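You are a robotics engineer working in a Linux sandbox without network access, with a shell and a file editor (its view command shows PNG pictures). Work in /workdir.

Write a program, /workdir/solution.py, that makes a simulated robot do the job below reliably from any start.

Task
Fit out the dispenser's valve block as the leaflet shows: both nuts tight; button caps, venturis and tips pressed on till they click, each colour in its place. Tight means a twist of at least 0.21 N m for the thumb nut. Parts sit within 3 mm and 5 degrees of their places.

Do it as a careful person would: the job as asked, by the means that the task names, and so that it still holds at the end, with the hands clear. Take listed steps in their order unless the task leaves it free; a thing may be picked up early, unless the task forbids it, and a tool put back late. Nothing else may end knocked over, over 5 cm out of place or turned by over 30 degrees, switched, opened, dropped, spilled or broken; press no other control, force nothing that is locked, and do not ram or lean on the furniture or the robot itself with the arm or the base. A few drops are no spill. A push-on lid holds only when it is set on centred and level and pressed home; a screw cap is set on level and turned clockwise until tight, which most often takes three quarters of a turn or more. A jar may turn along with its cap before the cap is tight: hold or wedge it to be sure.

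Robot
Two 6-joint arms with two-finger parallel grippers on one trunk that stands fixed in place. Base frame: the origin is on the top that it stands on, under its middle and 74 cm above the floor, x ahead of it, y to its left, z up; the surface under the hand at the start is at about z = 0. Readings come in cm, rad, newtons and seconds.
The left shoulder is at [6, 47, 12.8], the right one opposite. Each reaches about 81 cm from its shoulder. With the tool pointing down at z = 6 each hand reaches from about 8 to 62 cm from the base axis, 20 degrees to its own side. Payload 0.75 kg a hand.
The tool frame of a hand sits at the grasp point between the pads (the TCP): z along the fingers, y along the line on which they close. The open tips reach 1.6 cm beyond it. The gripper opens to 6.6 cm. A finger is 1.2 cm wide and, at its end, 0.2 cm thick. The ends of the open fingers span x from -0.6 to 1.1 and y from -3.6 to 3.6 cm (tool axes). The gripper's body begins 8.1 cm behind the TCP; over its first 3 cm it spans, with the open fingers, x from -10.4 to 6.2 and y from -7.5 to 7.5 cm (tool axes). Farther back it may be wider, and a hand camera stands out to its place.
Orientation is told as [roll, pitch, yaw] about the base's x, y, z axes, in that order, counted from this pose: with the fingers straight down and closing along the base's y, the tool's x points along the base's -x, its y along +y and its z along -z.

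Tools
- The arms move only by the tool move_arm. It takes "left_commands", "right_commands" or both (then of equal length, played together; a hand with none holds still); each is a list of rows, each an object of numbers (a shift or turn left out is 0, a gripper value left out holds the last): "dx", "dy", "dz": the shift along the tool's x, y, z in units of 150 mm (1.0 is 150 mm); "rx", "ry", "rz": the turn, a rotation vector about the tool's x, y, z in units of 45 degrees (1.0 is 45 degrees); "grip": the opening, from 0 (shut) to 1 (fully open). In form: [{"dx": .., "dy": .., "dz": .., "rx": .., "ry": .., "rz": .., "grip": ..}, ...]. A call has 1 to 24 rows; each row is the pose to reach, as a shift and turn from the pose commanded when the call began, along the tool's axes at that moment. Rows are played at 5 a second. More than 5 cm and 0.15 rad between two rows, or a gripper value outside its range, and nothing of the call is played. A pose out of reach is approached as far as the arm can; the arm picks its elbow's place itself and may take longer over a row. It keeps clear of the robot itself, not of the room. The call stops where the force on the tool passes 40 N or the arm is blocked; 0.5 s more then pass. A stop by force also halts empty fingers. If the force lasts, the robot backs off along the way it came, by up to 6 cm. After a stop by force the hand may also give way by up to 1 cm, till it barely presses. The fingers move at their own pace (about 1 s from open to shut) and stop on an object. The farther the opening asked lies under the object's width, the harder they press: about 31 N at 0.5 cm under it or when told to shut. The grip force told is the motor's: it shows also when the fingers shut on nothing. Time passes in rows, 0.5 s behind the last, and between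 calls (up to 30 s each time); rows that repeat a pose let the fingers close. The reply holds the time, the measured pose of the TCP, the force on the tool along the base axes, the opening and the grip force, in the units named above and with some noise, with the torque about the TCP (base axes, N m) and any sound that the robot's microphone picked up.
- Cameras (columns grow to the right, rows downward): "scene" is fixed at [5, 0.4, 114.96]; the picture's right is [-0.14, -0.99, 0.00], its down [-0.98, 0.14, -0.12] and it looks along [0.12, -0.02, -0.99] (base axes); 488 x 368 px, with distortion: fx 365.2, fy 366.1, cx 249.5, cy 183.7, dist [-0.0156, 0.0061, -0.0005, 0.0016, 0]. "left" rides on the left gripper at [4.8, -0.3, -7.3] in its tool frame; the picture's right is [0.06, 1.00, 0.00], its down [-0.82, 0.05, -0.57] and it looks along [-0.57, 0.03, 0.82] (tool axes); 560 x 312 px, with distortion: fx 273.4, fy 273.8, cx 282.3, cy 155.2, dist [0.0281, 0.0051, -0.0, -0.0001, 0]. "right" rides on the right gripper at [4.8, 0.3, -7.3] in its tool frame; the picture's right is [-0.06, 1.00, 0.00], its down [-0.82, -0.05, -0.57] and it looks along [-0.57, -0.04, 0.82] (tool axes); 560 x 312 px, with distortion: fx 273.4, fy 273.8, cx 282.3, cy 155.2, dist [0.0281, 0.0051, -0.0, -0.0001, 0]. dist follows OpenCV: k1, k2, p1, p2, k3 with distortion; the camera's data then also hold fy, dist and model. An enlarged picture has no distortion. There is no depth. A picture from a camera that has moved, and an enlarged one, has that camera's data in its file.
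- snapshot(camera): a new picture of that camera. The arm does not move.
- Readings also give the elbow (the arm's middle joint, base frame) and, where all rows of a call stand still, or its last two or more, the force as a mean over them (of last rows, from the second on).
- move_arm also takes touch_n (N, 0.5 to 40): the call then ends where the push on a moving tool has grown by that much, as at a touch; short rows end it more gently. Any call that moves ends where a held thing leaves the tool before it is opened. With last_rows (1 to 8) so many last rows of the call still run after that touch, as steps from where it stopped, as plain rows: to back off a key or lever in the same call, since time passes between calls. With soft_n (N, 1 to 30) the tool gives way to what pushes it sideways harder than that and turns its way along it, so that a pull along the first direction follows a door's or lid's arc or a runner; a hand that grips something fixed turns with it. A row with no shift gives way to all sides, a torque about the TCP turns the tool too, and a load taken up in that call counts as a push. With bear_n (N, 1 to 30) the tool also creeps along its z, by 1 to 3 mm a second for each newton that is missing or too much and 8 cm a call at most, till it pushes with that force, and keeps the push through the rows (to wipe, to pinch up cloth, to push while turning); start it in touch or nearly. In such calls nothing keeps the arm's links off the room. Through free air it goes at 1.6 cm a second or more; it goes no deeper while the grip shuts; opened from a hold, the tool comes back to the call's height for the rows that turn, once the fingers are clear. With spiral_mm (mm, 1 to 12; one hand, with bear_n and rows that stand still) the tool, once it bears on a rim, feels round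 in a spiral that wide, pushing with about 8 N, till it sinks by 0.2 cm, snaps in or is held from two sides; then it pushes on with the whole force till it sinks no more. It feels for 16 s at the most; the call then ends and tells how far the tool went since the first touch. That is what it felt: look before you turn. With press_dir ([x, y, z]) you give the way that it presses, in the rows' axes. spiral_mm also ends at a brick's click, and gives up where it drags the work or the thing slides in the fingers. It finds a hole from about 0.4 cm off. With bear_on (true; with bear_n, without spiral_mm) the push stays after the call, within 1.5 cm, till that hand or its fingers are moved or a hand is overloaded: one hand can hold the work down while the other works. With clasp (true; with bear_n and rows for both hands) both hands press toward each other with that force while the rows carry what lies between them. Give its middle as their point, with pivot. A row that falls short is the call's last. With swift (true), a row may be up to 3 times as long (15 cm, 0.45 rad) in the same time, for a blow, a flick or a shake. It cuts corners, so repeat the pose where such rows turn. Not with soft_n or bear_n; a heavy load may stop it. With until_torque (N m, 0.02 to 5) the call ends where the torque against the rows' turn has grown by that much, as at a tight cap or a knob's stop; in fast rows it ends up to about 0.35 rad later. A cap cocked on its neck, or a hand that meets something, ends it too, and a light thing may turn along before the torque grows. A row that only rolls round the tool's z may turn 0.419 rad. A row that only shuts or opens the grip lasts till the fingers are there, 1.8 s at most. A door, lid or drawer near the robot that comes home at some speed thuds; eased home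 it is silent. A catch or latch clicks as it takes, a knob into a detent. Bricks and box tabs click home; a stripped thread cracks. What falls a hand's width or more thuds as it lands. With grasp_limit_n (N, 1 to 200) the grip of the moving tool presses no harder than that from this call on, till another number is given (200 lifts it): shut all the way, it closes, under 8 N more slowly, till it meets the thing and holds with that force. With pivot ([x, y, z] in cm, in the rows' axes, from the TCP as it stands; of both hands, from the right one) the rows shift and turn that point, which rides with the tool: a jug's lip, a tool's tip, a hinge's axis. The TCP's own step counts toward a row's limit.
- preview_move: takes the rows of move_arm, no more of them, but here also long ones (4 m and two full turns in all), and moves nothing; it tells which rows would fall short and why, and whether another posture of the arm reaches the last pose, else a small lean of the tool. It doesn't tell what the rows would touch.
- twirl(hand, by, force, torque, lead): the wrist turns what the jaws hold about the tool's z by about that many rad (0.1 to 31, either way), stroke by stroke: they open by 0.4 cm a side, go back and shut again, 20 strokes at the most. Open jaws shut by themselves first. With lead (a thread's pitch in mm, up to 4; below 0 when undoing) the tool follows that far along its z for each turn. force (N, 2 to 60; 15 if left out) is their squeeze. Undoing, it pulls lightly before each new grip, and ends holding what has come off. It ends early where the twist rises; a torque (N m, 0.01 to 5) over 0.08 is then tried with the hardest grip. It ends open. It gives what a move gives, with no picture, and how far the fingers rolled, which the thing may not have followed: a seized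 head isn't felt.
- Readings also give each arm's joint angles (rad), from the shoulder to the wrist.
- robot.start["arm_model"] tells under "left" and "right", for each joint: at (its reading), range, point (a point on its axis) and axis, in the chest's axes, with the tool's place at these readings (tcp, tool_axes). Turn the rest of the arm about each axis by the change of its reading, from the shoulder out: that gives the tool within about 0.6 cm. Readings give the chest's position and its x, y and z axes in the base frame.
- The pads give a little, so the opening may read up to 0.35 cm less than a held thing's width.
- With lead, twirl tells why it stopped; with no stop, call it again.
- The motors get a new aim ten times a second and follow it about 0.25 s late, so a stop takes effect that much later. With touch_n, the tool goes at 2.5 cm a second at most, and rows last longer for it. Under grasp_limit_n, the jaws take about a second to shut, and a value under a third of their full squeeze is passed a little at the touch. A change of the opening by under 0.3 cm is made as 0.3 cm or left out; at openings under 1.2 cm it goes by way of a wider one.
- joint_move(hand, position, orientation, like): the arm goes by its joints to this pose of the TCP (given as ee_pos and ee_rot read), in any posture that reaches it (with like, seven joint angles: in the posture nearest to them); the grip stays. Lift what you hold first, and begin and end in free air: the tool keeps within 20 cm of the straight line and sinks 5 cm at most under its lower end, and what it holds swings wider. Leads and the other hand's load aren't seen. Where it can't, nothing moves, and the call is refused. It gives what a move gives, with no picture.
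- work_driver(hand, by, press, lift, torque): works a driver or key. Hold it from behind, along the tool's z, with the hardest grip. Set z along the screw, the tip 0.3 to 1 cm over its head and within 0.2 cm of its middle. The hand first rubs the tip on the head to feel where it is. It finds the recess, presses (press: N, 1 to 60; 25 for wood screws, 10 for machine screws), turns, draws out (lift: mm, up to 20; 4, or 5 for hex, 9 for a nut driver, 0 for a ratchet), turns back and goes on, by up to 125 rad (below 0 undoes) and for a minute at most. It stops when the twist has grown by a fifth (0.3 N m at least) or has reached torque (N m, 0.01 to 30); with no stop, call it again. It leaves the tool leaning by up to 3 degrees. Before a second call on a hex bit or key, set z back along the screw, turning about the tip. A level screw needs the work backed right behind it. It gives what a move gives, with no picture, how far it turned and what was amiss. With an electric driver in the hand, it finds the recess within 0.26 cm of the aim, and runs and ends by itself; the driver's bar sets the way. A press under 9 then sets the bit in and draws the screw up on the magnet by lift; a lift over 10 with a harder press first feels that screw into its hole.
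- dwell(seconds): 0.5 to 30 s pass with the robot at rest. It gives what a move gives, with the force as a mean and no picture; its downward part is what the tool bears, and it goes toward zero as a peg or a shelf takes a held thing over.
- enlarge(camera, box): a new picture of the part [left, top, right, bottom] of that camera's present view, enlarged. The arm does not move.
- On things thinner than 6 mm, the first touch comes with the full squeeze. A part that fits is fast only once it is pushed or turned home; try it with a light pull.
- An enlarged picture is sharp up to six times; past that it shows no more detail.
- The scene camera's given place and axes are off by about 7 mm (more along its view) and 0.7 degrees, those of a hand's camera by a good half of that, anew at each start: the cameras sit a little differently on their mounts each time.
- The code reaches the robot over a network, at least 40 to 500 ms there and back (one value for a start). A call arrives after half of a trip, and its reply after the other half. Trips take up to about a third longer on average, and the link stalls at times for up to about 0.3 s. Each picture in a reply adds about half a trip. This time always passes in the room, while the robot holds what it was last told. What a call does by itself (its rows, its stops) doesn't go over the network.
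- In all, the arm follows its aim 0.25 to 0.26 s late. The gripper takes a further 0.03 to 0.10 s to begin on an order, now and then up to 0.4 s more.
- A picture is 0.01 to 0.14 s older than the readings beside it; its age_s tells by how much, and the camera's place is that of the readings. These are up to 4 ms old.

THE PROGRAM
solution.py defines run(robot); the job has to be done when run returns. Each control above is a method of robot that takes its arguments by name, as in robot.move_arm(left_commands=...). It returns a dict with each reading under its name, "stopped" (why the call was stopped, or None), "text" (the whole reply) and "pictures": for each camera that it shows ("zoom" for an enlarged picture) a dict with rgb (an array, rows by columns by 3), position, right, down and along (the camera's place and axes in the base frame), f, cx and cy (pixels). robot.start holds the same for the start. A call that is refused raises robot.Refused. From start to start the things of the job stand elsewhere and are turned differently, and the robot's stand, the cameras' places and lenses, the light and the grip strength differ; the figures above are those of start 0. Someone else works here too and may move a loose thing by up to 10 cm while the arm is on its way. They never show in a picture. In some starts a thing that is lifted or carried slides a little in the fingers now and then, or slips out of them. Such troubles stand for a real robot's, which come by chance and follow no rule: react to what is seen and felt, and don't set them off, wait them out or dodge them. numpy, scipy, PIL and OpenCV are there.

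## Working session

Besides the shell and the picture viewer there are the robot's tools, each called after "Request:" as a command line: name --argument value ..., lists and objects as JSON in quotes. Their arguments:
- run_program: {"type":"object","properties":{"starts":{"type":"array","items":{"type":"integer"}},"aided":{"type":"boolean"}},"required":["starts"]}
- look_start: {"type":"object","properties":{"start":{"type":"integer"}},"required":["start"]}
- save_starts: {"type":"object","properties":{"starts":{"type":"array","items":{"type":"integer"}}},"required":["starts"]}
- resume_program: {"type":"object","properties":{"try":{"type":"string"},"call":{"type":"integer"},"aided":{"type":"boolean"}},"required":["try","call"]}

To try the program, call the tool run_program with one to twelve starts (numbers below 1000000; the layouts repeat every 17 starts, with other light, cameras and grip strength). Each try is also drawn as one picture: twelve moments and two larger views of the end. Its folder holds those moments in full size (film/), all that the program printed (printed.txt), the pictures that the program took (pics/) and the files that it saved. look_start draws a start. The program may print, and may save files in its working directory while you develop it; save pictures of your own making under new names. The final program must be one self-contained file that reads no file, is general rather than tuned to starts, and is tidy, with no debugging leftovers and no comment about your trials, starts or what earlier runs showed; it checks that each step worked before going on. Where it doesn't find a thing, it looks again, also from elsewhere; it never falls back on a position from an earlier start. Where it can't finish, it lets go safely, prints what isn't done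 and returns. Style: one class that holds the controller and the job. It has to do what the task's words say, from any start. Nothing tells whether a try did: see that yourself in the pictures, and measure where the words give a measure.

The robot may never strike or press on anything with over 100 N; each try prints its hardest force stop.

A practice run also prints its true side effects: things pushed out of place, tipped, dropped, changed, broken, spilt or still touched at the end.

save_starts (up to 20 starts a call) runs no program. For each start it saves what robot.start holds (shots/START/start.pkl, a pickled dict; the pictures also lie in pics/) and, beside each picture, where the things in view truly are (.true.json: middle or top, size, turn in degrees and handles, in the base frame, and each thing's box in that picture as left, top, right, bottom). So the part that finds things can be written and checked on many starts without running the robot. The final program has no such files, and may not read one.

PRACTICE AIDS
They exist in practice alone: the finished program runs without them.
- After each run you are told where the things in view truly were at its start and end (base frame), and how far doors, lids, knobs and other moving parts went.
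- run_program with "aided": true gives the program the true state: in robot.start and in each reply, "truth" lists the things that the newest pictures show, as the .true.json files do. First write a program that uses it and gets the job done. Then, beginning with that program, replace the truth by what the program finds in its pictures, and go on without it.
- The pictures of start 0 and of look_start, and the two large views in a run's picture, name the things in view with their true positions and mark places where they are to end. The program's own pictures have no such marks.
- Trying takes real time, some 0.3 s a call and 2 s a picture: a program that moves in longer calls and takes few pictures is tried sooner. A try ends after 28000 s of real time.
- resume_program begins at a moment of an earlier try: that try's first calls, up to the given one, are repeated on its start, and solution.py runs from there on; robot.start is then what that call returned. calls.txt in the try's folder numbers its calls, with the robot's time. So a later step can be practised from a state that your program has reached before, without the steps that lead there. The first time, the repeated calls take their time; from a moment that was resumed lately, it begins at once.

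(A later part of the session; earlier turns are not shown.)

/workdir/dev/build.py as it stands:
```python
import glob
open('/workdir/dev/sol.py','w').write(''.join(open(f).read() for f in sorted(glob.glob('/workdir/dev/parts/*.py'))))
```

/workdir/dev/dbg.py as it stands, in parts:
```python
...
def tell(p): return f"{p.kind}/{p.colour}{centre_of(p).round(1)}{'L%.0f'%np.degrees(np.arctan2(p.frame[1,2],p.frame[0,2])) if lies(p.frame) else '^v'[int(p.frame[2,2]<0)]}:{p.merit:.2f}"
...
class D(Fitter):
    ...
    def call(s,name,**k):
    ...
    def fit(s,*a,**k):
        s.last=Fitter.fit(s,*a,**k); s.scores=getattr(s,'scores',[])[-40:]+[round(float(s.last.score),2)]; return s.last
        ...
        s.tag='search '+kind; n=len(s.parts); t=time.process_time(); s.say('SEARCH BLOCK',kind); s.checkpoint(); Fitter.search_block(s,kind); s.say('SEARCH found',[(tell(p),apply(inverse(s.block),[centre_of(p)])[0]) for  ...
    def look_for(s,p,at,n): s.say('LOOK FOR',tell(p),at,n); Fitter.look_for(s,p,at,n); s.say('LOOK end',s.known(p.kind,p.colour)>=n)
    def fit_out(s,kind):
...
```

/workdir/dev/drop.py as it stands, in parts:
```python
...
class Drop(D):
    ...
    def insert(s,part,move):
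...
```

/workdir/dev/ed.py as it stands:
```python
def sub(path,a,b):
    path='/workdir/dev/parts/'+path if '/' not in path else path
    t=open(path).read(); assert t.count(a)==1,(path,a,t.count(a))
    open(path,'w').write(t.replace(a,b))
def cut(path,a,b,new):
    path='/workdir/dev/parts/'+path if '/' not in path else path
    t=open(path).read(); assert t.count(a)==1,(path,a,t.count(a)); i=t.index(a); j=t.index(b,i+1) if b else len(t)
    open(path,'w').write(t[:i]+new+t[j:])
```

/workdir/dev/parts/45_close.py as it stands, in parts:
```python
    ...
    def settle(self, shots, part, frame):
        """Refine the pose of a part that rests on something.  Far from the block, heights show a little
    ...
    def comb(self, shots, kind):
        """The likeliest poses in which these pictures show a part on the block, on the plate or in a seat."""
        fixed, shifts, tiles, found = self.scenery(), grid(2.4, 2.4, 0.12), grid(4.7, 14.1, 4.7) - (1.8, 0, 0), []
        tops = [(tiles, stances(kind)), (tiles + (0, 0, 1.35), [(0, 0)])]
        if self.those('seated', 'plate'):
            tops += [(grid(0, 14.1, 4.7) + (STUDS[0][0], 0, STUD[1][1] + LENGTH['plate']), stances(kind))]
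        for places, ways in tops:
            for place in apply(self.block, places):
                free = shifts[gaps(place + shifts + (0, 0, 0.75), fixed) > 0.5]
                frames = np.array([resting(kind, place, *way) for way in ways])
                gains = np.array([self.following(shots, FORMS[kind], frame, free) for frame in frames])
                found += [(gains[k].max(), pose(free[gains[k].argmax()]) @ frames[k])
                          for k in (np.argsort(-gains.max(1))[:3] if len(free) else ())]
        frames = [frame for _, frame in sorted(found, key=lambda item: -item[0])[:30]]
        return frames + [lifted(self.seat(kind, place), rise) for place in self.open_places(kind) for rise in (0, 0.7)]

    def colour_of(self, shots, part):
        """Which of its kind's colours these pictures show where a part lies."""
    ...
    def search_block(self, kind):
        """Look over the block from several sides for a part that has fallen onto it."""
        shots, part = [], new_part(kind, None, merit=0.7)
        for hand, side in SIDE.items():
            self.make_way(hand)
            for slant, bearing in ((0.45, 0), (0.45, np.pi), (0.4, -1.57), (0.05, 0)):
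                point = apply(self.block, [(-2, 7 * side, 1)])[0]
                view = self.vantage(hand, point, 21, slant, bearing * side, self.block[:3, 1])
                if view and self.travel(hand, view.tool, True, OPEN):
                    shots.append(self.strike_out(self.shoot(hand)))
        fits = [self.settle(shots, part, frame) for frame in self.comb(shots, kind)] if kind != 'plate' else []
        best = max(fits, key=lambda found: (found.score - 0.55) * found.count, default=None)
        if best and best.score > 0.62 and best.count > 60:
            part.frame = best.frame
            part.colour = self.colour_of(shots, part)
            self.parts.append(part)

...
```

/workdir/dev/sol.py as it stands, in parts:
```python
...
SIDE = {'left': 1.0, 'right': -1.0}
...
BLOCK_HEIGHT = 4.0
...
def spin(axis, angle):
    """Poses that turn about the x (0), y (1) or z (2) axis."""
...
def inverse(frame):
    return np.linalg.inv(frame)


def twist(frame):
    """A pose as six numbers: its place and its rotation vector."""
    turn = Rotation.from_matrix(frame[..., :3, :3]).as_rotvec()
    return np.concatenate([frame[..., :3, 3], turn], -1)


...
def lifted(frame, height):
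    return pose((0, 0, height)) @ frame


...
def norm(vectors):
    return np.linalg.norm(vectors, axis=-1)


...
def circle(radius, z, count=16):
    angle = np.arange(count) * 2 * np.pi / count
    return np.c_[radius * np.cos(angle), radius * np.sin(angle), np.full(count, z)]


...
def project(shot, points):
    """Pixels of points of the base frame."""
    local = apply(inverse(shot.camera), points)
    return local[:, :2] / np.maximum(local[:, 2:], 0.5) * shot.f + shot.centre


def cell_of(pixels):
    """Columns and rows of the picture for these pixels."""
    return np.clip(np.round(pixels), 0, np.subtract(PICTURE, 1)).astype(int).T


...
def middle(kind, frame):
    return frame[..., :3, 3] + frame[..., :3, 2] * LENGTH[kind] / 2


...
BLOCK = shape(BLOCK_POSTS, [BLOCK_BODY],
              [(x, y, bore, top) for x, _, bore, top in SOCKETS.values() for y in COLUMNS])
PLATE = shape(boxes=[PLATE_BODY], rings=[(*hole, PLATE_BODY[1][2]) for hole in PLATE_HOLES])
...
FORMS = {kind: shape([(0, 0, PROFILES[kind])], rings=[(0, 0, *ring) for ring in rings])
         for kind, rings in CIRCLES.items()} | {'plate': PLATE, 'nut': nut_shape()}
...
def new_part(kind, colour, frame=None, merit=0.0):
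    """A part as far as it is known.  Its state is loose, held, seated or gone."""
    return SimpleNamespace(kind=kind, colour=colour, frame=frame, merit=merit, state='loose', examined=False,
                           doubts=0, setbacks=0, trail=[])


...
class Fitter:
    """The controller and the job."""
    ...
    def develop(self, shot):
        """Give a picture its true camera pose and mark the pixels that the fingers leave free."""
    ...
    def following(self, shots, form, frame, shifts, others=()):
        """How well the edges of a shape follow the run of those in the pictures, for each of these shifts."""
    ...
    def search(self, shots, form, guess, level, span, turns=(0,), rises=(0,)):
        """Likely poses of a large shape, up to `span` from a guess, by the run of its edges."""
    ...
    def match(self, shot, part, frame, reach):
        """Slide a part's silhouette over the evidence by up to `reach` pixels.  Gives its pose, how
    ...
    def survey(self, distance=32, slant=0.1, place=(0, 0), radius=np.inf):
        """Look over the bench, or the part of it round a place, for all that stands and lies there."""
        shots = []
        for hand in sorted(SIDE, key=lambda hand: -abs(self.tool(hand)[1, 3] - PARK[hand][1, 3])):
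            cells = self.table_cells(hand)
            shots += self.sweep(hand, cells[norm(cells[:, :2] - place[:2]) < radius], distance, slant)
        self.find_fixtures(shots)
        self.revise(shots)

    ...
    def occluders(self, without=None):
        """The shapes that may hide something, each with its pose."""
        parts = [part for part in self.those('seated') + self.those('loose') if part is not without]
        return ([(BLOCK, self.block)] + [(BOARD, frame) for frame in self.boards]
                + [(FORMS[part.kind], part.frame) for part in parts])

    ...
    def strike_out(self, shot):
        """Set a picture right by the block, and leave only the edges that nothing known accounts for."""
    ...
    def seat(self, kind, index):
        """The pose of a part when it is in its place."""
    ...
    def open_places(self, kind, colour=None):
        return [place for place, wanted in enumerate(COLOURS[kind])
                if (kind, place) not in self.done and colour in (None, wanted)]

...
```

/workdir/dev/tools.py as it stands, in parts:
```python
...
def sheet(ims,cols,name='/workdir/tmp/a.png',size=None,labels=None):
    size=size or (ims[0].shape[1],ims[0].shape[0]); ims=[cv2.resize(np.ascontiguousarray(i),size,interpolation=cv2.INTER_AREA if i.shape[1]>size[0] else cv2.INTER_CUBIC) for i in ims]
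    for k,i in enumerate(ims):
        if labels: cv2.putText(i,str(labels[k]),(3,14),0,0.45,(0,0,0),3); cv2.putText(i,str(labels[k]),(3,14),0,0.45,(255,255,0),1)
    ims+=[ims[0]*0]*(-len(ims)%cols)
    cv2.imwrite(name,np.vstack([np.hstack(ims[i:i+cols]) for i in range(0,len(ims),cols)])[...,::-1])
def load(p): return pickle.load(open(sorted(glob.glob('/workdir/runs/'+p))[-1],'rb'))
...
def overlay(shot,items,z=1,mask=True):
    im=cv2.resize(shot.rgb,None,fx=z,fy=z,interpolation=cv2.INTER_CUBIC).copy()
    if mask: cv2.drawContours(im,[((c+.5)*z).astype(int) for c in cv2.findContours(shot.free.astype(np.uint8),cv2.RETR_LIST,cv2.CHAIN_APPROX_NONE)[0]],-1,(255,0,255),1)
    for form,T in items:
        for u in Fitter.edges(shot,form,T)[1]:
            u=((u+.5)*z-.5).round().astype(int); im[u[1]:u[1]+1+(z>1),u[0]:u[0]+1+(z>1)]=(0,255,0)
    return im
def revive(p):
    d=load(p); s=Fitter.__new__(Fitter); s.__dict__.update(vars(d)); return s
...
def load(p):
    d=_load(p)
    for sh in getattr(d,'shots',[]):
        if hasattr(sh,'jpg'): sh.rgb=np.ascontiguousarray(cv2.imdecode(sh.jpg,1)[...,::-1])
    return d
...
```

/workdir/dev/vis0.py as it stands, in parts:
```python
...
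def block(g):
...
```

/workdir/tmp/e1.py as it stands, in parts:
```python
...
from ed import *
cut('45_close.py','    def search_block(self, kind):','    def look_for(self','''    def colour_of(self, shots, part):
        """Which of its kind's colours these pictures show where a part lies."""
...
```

View /workdir/tmp/a.png

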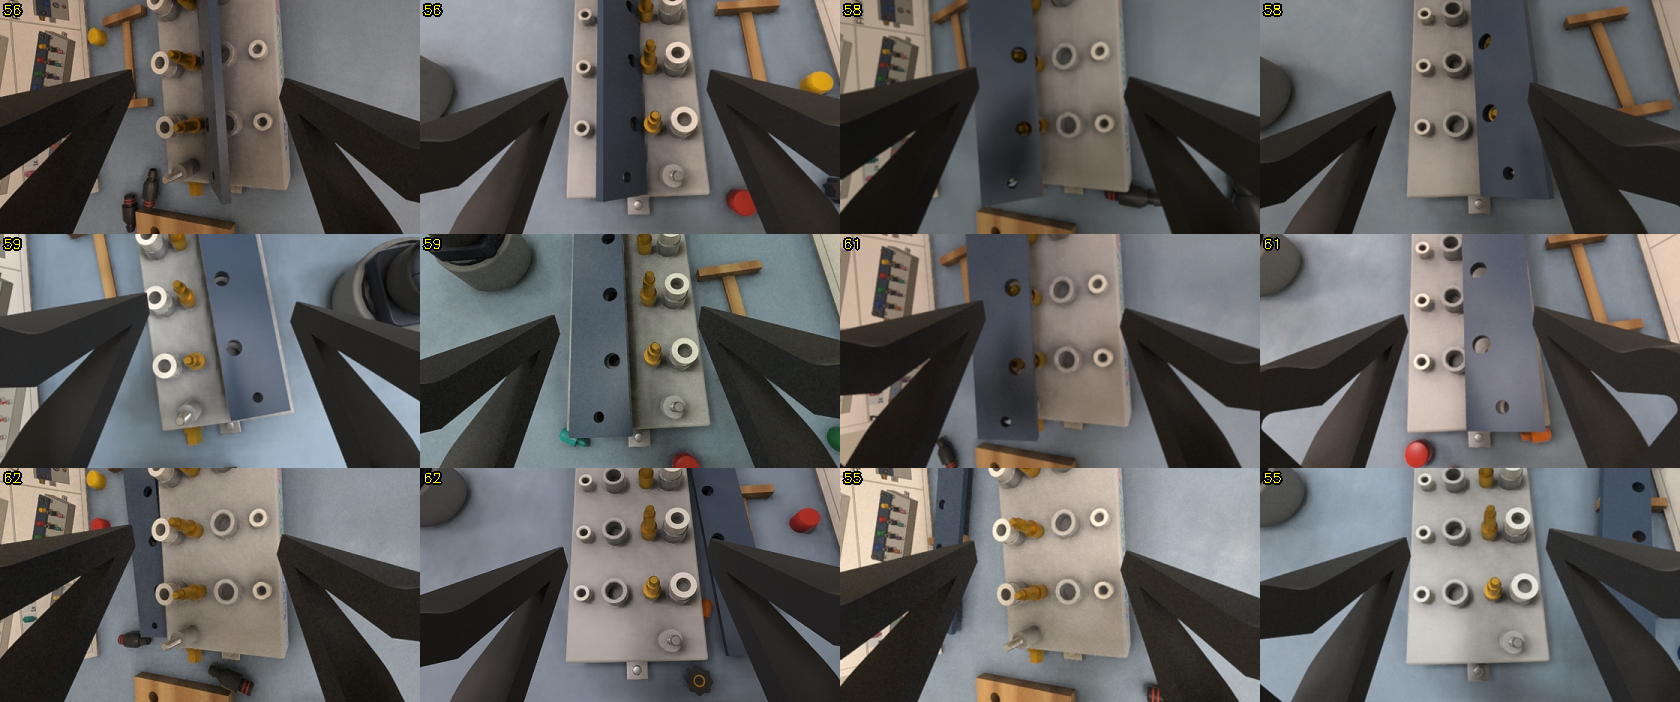

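```bash
cd /workdir && cat tmp/cb.py; cat > tmp/pl.py <<'EOF'
import sys; sys.path.insert(0,'/workdir/dev')
from tools import *
def plate_fits(s,shots):
    spread, fits = (2, 2, 2, 0.03, 0.4, 0.1), []
    others=s.occluders()
    for shot in shots:
        for frame in s.search([shot], PLATE, s.block, BLOCK_HEIGHT, 13, np.arange(-0.24, 0.25, 0.04), (-3, 0, 2, 4.5))[:2]:
            for guess in (frame, frame @ spin(2, np.pi)):
                found = s.fit([shot], PLATE, guess, spread, guess, (7, 5, 3.5, 2.5, 2), others)
                fits.append(s.fit(shots, PLATE, found.frame, spread, found.frame, (12, 8, 5, 3.5, 2.5, 2), others))
    return fits
ims=[]
for n in map(int,sys.argv[1:]):
    s=revive(f'038_start{n}/D.pkl'); S=[s.develop(sh) for sh in s.shots if sh.tag=='search plate']
    T=[t for sh in S for t in sh.truth if 'plate' in t['name']][:1]
    s.parts=[p for p in s.parts if p.kind!='plate']
    S=[s.strike_out(sh) for sh in S]; t=time.time()
    F=sorted(plate_fits(s,S),key=lambda f:-f.score*(f.count>200))
    print(n,[(t['centre'],t['yaw'],t['tilt']) for t in T],'%.0fs'%(time.time()-t))
    seen=[]
    for f in F:
        if len(seen)<3 and all(norm(twist(inverse(o)@f.frame))>0.5 for o in seen): seen.append(f.frame); print('   ',round(f.score,2),f.count,middle('plate',f.frame),twist(f.frame)[3:]*57.3, [round(g.score,2) for g in F if norm(twist(inverse(g.frame)@f.frame))<0.5].__len__())
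    ims+=[overlay(sh,[(PLATE,F[0].frame)]) for sh in (S[0],S[-2])]
sheet(ims,4,size=(420,234))
EOF
timeout 570 python tmp/pl.py 55 56 57 58 59 60 61 62
```

```text
import sys,re,os; sys.path.insert(0,'/workdir/dev')
from tools import *
import dbg
def drops(run):
    d=revive(run+'/D.pkl'); L=open(f'/workdir/runs/{run}/log.txt').read().splitlines()
    for i,l in enumerate(L):
        m=re.match(r'\[(\d+) \d+\] DROPPED (\w+) (\w+)',l)
        if not m: continue
        t=next(x for x in L[i:] if 'truth' in x); end=int(t[1:].split()[0])
        s=Fitter.__new__(Fitter); s.__dict__.update(pickle.load(open(f'/workdir/runs/{run}/cp{m[1]}.pkl','rb')))
        yield int(m[1]),s,new_part(m[2],m[3]),[s.develop(sh) for sh in d.shots if int(m[1])<sh.call<=end],re.sub(r'\s+',' ',t.split('truth')[1].replace('array',''))
if __name__=='__main__':
  ims=[];lab=[]
  for run in sys.argv[2:]:
    for call,s,p,shots,truth in drops('035_start'+run):
        t=time.process_time()
        shots=[s.strike_out(sh) for sh in shots]
        F=[s.settle(shots,p,g) for g in s.comb(shots,p.kind)]; R=[]
        for k,f in sorted(enumerate(F),key=lambda f:-(f[1].score-0.55)*f[1].count):
            if f.count>60 and all(norm(middle(p.kind,f.frame)-middle(p.kind,g.frame))>1.5 for _,g in R): R.append((k,f))
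        print(run,call,p.kind,len(shots),truth[-42:],'|',*[f"{k}:{f.score:.2f}/{f.count}"+dbg.tell(new_part('%s'%p.kind,'',inverse(s.block)@f.frame)).split('/')[1][:-5] for k,f in R[:3]],'%.0fs'%(time.process_time()-t),flush=True)
        f=R[0][1]; c=middle(p.kind,f.frame); sh=max(shots,key=lambda sh:len(s.edges(sh,FORMS[p.kind],f.frame,s.occluders())[0]))
        ims.append(cv2.getRectSubPix(overlay(sh,[(FORMS[p.kind],f.frame)],2,False),(200,200),tuple(map(float,project(sh,[c])[0]*2)))); lab.append(f'{run} {call} {p.kind} {f.score:.2f}')
        pickle.dump((ims,lab),open(f'tmp/cb{sys.argv[1]}.pkl','wb'))
55 [([47.2, -6.7, 1.8], -102.0, 180)] 9s
    0.64 549 [32.578 -6.751  3.683] [-0.013  1.235 -0.301] 2
    0.59 472 [ 45.028 -12.137   2.147] [ -1.592  -7.267 -13.064] 1
    0.54 673 [32.576 -6.343  4.279] [ 22.076   0.156 178.309] 2
56 [([28.0, 3.5, 6.5], -90.0, 127)] 9s
    0.81 556 [33.185  3.587  3.592] [-0.152  0.367  0.367] 1
    0.8 520 [33.189  3.982  3.568] [  -0.429   -0.599 -179.68 ] 1
    0.61 714 [33.098  7.615  3.672] [0.072 0.485 0.659] 1
57 [([27.1, -1.5, 7.3], -90.0, 0)] 9s
    0.92 929 [27.28  -1.562  7.204] [ 0.016 -0.027 -0.212] 6
    0.9 235 [20.022 -1.285  3.322] [ 0.599 -0.639 -0.561] 2
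    0.9 233 [20.022 -1.283  3.321] [ -1.066  -0.918 179.45 ] 1
58 [([31.5, 3.5, 9.0], -90.0, 41)] 9s
    0.97 236 [24.324  3.266  2.897] [ 0.162 -5.361  0.24 ] 1
    0.97 236 [24.324  3.267  2.897] [   8.403    0.257 -179.577] 1
    0.97 236 [24.321  3.895  2.89 ] [   7.959    0.267 -179.594] 1
59 [([15.8, -7.0, 6.0], -90.0, 170)] 10s
    0.94 1074 [16.388 -6.934  6.081] [  15.586   -0.088 -178.672] 9
    0.78 1092 [16.39  -6.939  6.079] [-0.04  -9.932  0.659] 9
    0.65 1015 [ 16.443 -11.525   6.089] [  15.504   -0.125 -178.704] 1
60 [([46.6, -5.9, 1.8], -78.0, 180)] 9s
    0.64 446 [45.212 -5.8    2.7  ] [  11.858    1.748 -166.712] 1
    0.63 541 [32.939 -6.254  3.449] [0.069 0.594 0.176] 1
    0.57 570 [24.917 -6.03   3.783] [-0.044 -7.191  0.197] 1
61 [([31.3, -6.4, 9.3], -91.0, 15)] 9s
    0.92 906 [31.376 -6.003  9.053] [  0.172 -15.229  -0.746] 1
    0.75 905 [31.376 -6.009  9.052] [-23.77   -0.298 177.685] 1
    0.52 574 [25.224 -6.154  3.893] [-0.116 -0.251  0.615] 1
62 [([40.0, -6.5, 1.8], -86.0, 0)] 9s
    0.96 580 [39.782 -6.697  1.794] [0.01  0.112 2.903] 5
    0.83 565 [39.776 -6.708  1.807] [  -0.381    0.089 -177.097] 3
    0.66 593 [38.767 -6.741  2.398] [ -1.762 -14.289  -0.971] 1
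```

```bash
cd /workdir && python - <<'EOF'
s=open('tmp/pl.py').read()
s=s.replace("F=sorted(plate_fits(s,S),key=lambda f:-f.score*(f.count>200))","F=plate_fits(s,S)\n    for f in F: f.new=s.following(S,PLATE,f.frame,np.zeros((1,3)),s.occluders())[0]\n    F.sort(key=lambda f:-f.new*f.score)")
s=s.replace("round(f.score,2),f.count","round(f.score,2),round(f.new,2),f.count")
open('tmp/pl.py','w').write(s)
EOF
timeout 570 python tmp/pl.py 55 56 57 58 59 60 61 62
```

```text
55 [([47.2, -6.7, 1.8], -102.0, 180)] 10s
    0.59 0.37 472 [ 45.028 -12.137   2.147] [ -1.592  -7.267 -13.064] 1
    0.52 0.31 453 [ 43.814 -11.681   3.553] [ -2.097  -0.512 166.815] 1
    0.5 0.25 319 [42.803 -5.387  6.761] [-21.428   1.422 166.976] 1
56 [([28.0, 3.5, 6.5], -90.0, 127)] 10s
    0.81 0.22 556 [33.185  3.587  3.592] [-0.152  0.367  0.367] 1
    0.8 0.21 520 [33.189  3.982  3.568] [  -0.429   -0.599 -179.68 ] 1
    0.61 0.13 714 [33.098  7.615  3.672] [0.072 0.485 0.659] 1
57 [([27.1, -1.5, 7.3], -90.0, 0)] 11s
    0.92 0.43 929 [27.28  -1.562  7.204] [ 0.015 -0.027 -0.212] 6
    0.76 0.41 948 [27.28  -1.561  7.205] [  0.012  -0.019 179.799] 6
    0.77 0.32 806 [27.306  5.033  7.2  ] [ 0.02  -0.073 -0.21 ] 1
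58 [([31.5, 3.5, 9.0], -90.0, 41)] 10s
    0.52 0.31 526 [43.499 11.716  1.437] [ -62.295   -5.989 -161.296] 1
    0.43 0.27 570 [43.473 11.816  0.774] [-3.796 39.713 10.038] 1
    0.54 0.2 962 [31.441  6.658  6.685] [ -15.995   -0.106 -178.999] 1
59 [([15.8, -7.0, 6.0], -90.0, 170)] 11s
    0.94 0.47 1074 [16.388 -6.934  6.081] [  15.588   -0.085 -178.673] 9
    0.78 0.41 1092 [16.39  -6.939  6.079] [-0.04  -9.932  0.659] 9
    0.65 0.29 1015 [ 16.443 -11.525   6.089] [  15.504   -0.125 -178.704] 1
60 [([46.6, -5.9, 1.8], -78.0, 180)] 10s
    0.64 0.38 446 [45.212 -5.8    2.7  ] [  11.858    1.748 -166.712] 1
    0.54 0.3 455 [44.562 -6.104  3.434] [ 1.2   -6.775 13.148] 1
    0.55 0.29 555 [43.852  0.035  2.747] [ 1.873 -8.159 13.46 ] 1
61 [([31.3, -6.4, 9.3], -91.0, 15)] 11s
    0.92 0.43 906 [31.376 -6.003  9.053] [  0.172 -15.229  -0.746] 1
    0.75 0.35 905 [31.376 -6.009  9.052] [-23.77   -0.298 177.685] 1
    0.52 0.11 666 [25.695 -6.415  4.001] [  4.662  -3.775 178.709] 3
62 [([40.0, -6.5, 1.8], -86.0, 0)] 9s
    0.96 0.6 579 [39.782 -6.697  1.793] [0.006 0.094 2.902] 5
    0.83 0.5 565 [39.776 -6.707  1.807] [  -0.367    0.062 -177.104] 3
    0.48 0.19 536 [ 40.403 -17.581   2.041] [  12.273    1.938 -173.679] 1
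```

```bash
cd /workdir && cat > tmp/e4.py <<'EOF'
import sys; sys.path.insert(0,'dev')
from ed import *
sub('45_close.py','''        return frames + [lifted(self.seat(kind, place), rise) for place in self.open_places(kind) for rise in (0, 0.7)]
''','''        frames += [lifted(self.seat(kind, place), rise) for place in self.open_places(kind) for rise in (0, 0.7)]
        return [self.settle(shots, new_part(kind, None), frame) for frame in frames]

    def comb_for_plate(self, shots):
        """The poses in which these pictures may show the plate, level or not, on or beside the block."""
        spread, others, fits = (2, 2, 2, 0.03, 0.4, 0.1), self.occluders(), []
        for shot in shots:
            frames = self.search([shot], PLATE, self.block, BLOCK_HEIGHT, 13, np.arange(-0.24, 0.25, 0.04),
                                 (-3, 0, 2, 4.5))
            for frame in (frame @ spin(2, turn) for frame in frames[:2] for turn in (0, np.pi)):
                frame = self.fit([shot], PLATE, frame, spread, frame, (7, 5, 3.5, 2.5, 2), others).frame
                fits.append(self.fit(shots, PLATE, frame, spread, frame, (12, 8, 5, 3.5, 2.5, 2), others))
        return [found for found in fits if self.following(shots, PLATE, found.frame, np.zeros((1, 3)), others) > 0.3]
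''')
cut('45_close.py',"        shots, part = [], new_part(kind, None, merit=0.7)\n","        for hand, side in SIDE.items():","        shots = []\n")
cut('45_close.py',"        fits = [self.settle(shots, part, frame) for frame in self.comb(","    def look_for(","""        best = max(self.comb_for_plate(shots) if kind == 'plate' else self.comb(shots, kind),
                   key=lambda found: (found.score - 0.55) * found.count, default=None)
        if best and best.score > 0.62 and best.count > 60:
            part = new_part(kind, None, best.frame, best.score - 0.08)
            part.colour = self.colour_of(shots, part)
            self.parts.append(part)

""")
EOF
python tmp/e4.py; python dev/build.py; cat > tmp/sb.py <<'EOF'
"""replay search_block: RUN:call[:x,y,z]"""
import sys,re,os; sys.path.insert(0,'/workdir/dev')
from tools import *
import dbg
def case(run,call):
    d=revive(run+'/D.pkl'); L=open(f'/workdir/runs/{run}/log.txt').read().splitlines()
    i=next(k for k,l in enumerate(L) if l.startswith(f'[{call} ') and 'SEARCH found' in l)
    m=next(m for l in L[i::-1] for m in [re.match(r'\[(\d+) \d+\] SEARCH BLOCK (\w+)',l)] if m)
    s=Fitter.__new__(Fitter); s.__dict__.update(pickle.load(open(f'/workdir/runs/{run}/cp{m[1]}.pkl','rb')))
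    return s,m[2],[s.strike_out(s.develop(sh)) for sh in d.shots if int(m[1])<sh.call<=call]
if __name__=='__main__':
  ims=[]
  for a in sys.argv[1:]:
    run,call,*at=a.split(':'); s,kind,shots=case(run,int(call)); t=time.process_time(); R=[]
    F=s.comb(shots,kind)
    for k,f in sorted(enumerate(F),key=lambda f:-(f[1].score-0.55)*f[1].count):
        if f.count>60 and all(norm(middle(kind,f.frame)-middle(kind,g.frame))>1.5 for _,g in R): R.append((k,f))
    print(a,kind,*[f"{k}:{f.score:.2f}/{f.count}"+dbg.tell(new_part(kind,'',inverse(s.block)@f.frame)).split('/')[1][:-5] for k,f in R[:3]],'%.0fs'%(time.process_time()-t),flush=True)
    c=np.array(at[0].split(','),float) if at else middle(kind,R[0][1].frame)
    S=[sh for sh in shots if sh.free[tuple(cell_of(project(sh,[c])))[::-1]] and (np.abs(project(sh,[c])[0]-(280,156))<(270,146)).all()]
    I=[cv2.getRectSubPix(overlay(sh,[(FORMS[kind],R[0][1].frame)],2,False),(220,220),tuple(map(float,project(sh,[c])[0]*2))) for sh in S][:6]
    ims+=I+[np.zeros((220,220,3),np.uint8)]*(6-len(I))
  sheet(ims,6)
EOF
python - <<'EOF'
import sys; sys.path.insert(0,'/workdir/dev')
from tools import *
for n in (55,60): print([ (p.state,middle('plate',p.frame)) for p in revive(f'038_start{n}/D.pkl').parts if p.kind=='plate'])
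EOF
timeout 550 python tmp/sb.py 036_start36:427:23.7,4.3,4.8 036_start35:1263:27.9,4.5,6.6 036_start35:461:31.5,-1.7,5.3  036_start35:589:31.5,-1.7,5.3
```

```text
[('gone', array([ 44.964, -11.272,   1.864])), ('loose', array([46.776, -6.737,  1.867]))]
[('gone', array([45.171, -6.56 ,  1.683])), ('loose', array([46.545, -5.281,  1.651]))]
036_start36:427:23.7,4.3,4.8 nut 0:0.53/473[-3.5 -4.3  1.3]L-108 5:0.47/243[4.9 4.4 1.2]L-3 25:0.51/530[-0.7 11.5  4.9]L-180 102s
036_start35:1263:27.9,4.5,6.6 venturi 27:0.47/70[  2.7 -12.6   1.2]L-30 18:0.49/91[-1.5 -9.6  1.1]L-141 15:0.52/281[-1.4  2.7  1.2]L78 74s
036_start35:461:31.5,-1.7,5.3 cap 12:0.51/202[-0.5  4.4  4.8]L0 18:0.46/103[5.3 5.2 1.2]L-169 6:0.47/184[-2.9  2.8  1.3]L-178 33s
036_start35:589:31.5,-1.7,5.3 cap 18:0.49/64[-1.3 -9.3  1.2]L-166 12:0.46/82[5.1 6.  1.3]L-177 15:0.46/100[4.9 2.3 1.3]L165 31s
```

View /workdir/tmp/a.png

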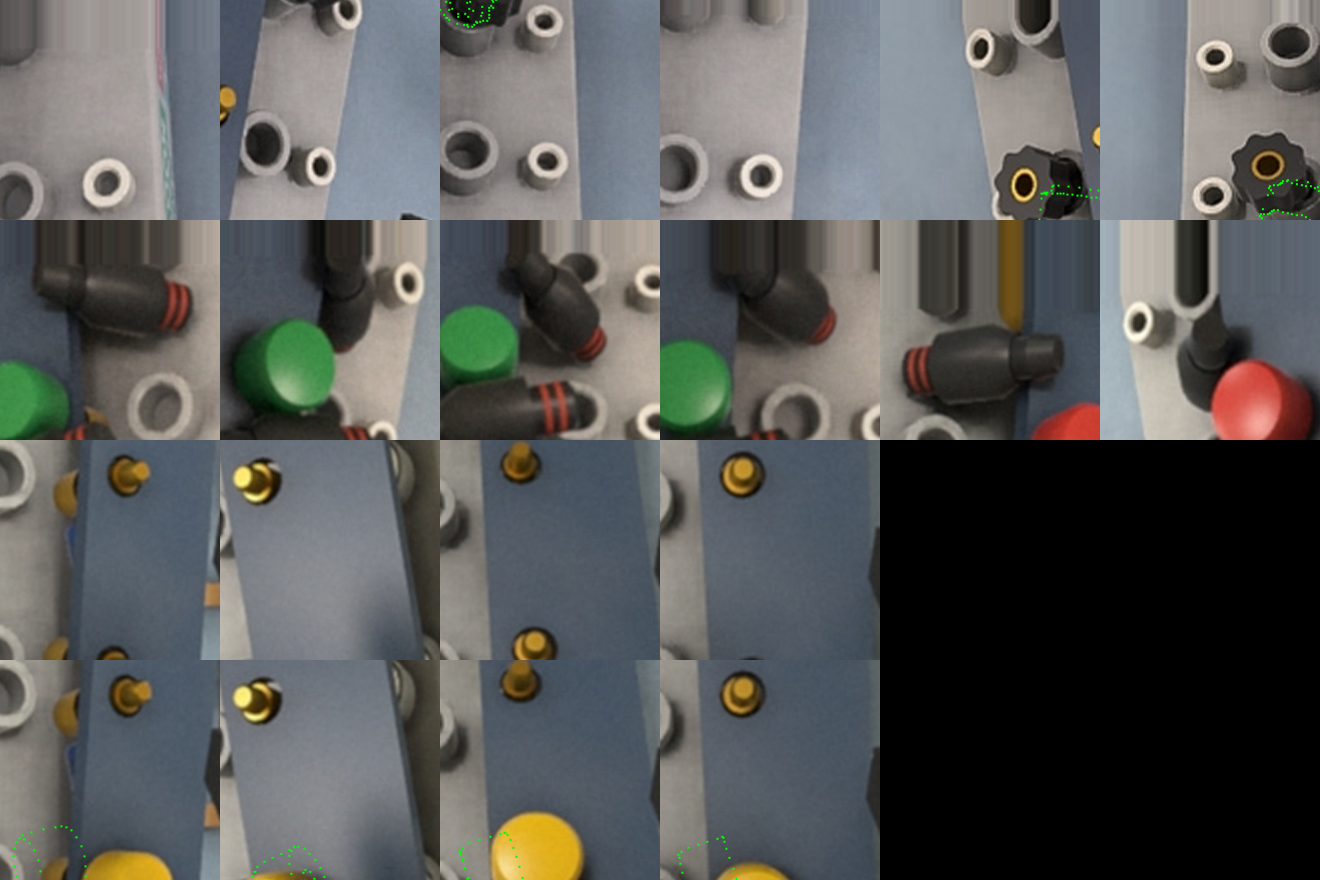

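```bash
cd /workdir && python - <<'EOF'
import sys; sys.path.insert(0,'/workdir/dev')
from tools import *
for n in (34,42):
    s=revive(f'036_start{n}/D.pkl'); seen=set()
    for sh in s.shots:
        for t in sh.truth or []:
            if 'strainer' in t['name'] and t['centre'][2]<5:
                k=tuple(np.round(t['centre'],0))
                if k not in seen: seen.add(k); print(n,sh.call,t['centre'],t['yaw'],t['tilt'])
s=revive('036_start34/D.pkl'); c=np.array([4.5,-5.1,1.1]); ims=[];lab=[]
for sh in s.shots:
    if 133<sh.call<706 and sh.tag=='survey':
        s.develop(sh); u=project(sh,[c])[0]
        if (np.abs(u-(280,156))<(270,146)).all() and sh.free[int(u[1]),int(u[0])]:
            im=sh.rgb.copy(); cv2.circle(im,tuple(u.astype(int).tolist()),25,(255,0,0),1); ims.append(im); lab.append(sh.call)
print(lab); sheet(ims[:9],3,labels=lab[:9],size=(500,278))
EOF
```

```text
34 7 [12.5, 28.2, 1.4] -7.0 0
34 7 [45.1, 23.9, 1.4] -120.0 0
34 7 [18.3, 11.8, 1.4] -115.0 0
34 7 [23.0, 33.2, 1.4] 42.0 0
34 135 [4.5, -5.1, 1.1] 150.0 81
34 256 [13.9, 7.5, 1.1] 87.0 82
34 383 [15.2, 8.0, 2.4] -87.0 1
34 389 [15.1, 8.1, 1.4] -87.0 0
42 7 [46.5, 33.0, 1.4] -30.0 0
42 7 [7.6, 11.0, 1.4] -123.0 0
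42 7 [30.5, 10.4, 1.4] -151.0 0
42 18 [21.2, 43.9, 1.4] 48.0 0
42 226 [5.2, -16.1, 1.1] 117.0 81
42 441 [47.3, -36.5, 1.6] -62.0 78
42 447 [47.7, -36.6, 1.1] -67.0 82
42 461 [28.2, -10.4, 1.4] -41.0 180
[135, 160, 184, 199, 213, 256, 263, 283, 307, 322, 332, 419, 421, 452, 466, 487, 503, 505, 525, 530, 558, 597, 599, 635, 637, 656, 701]
```

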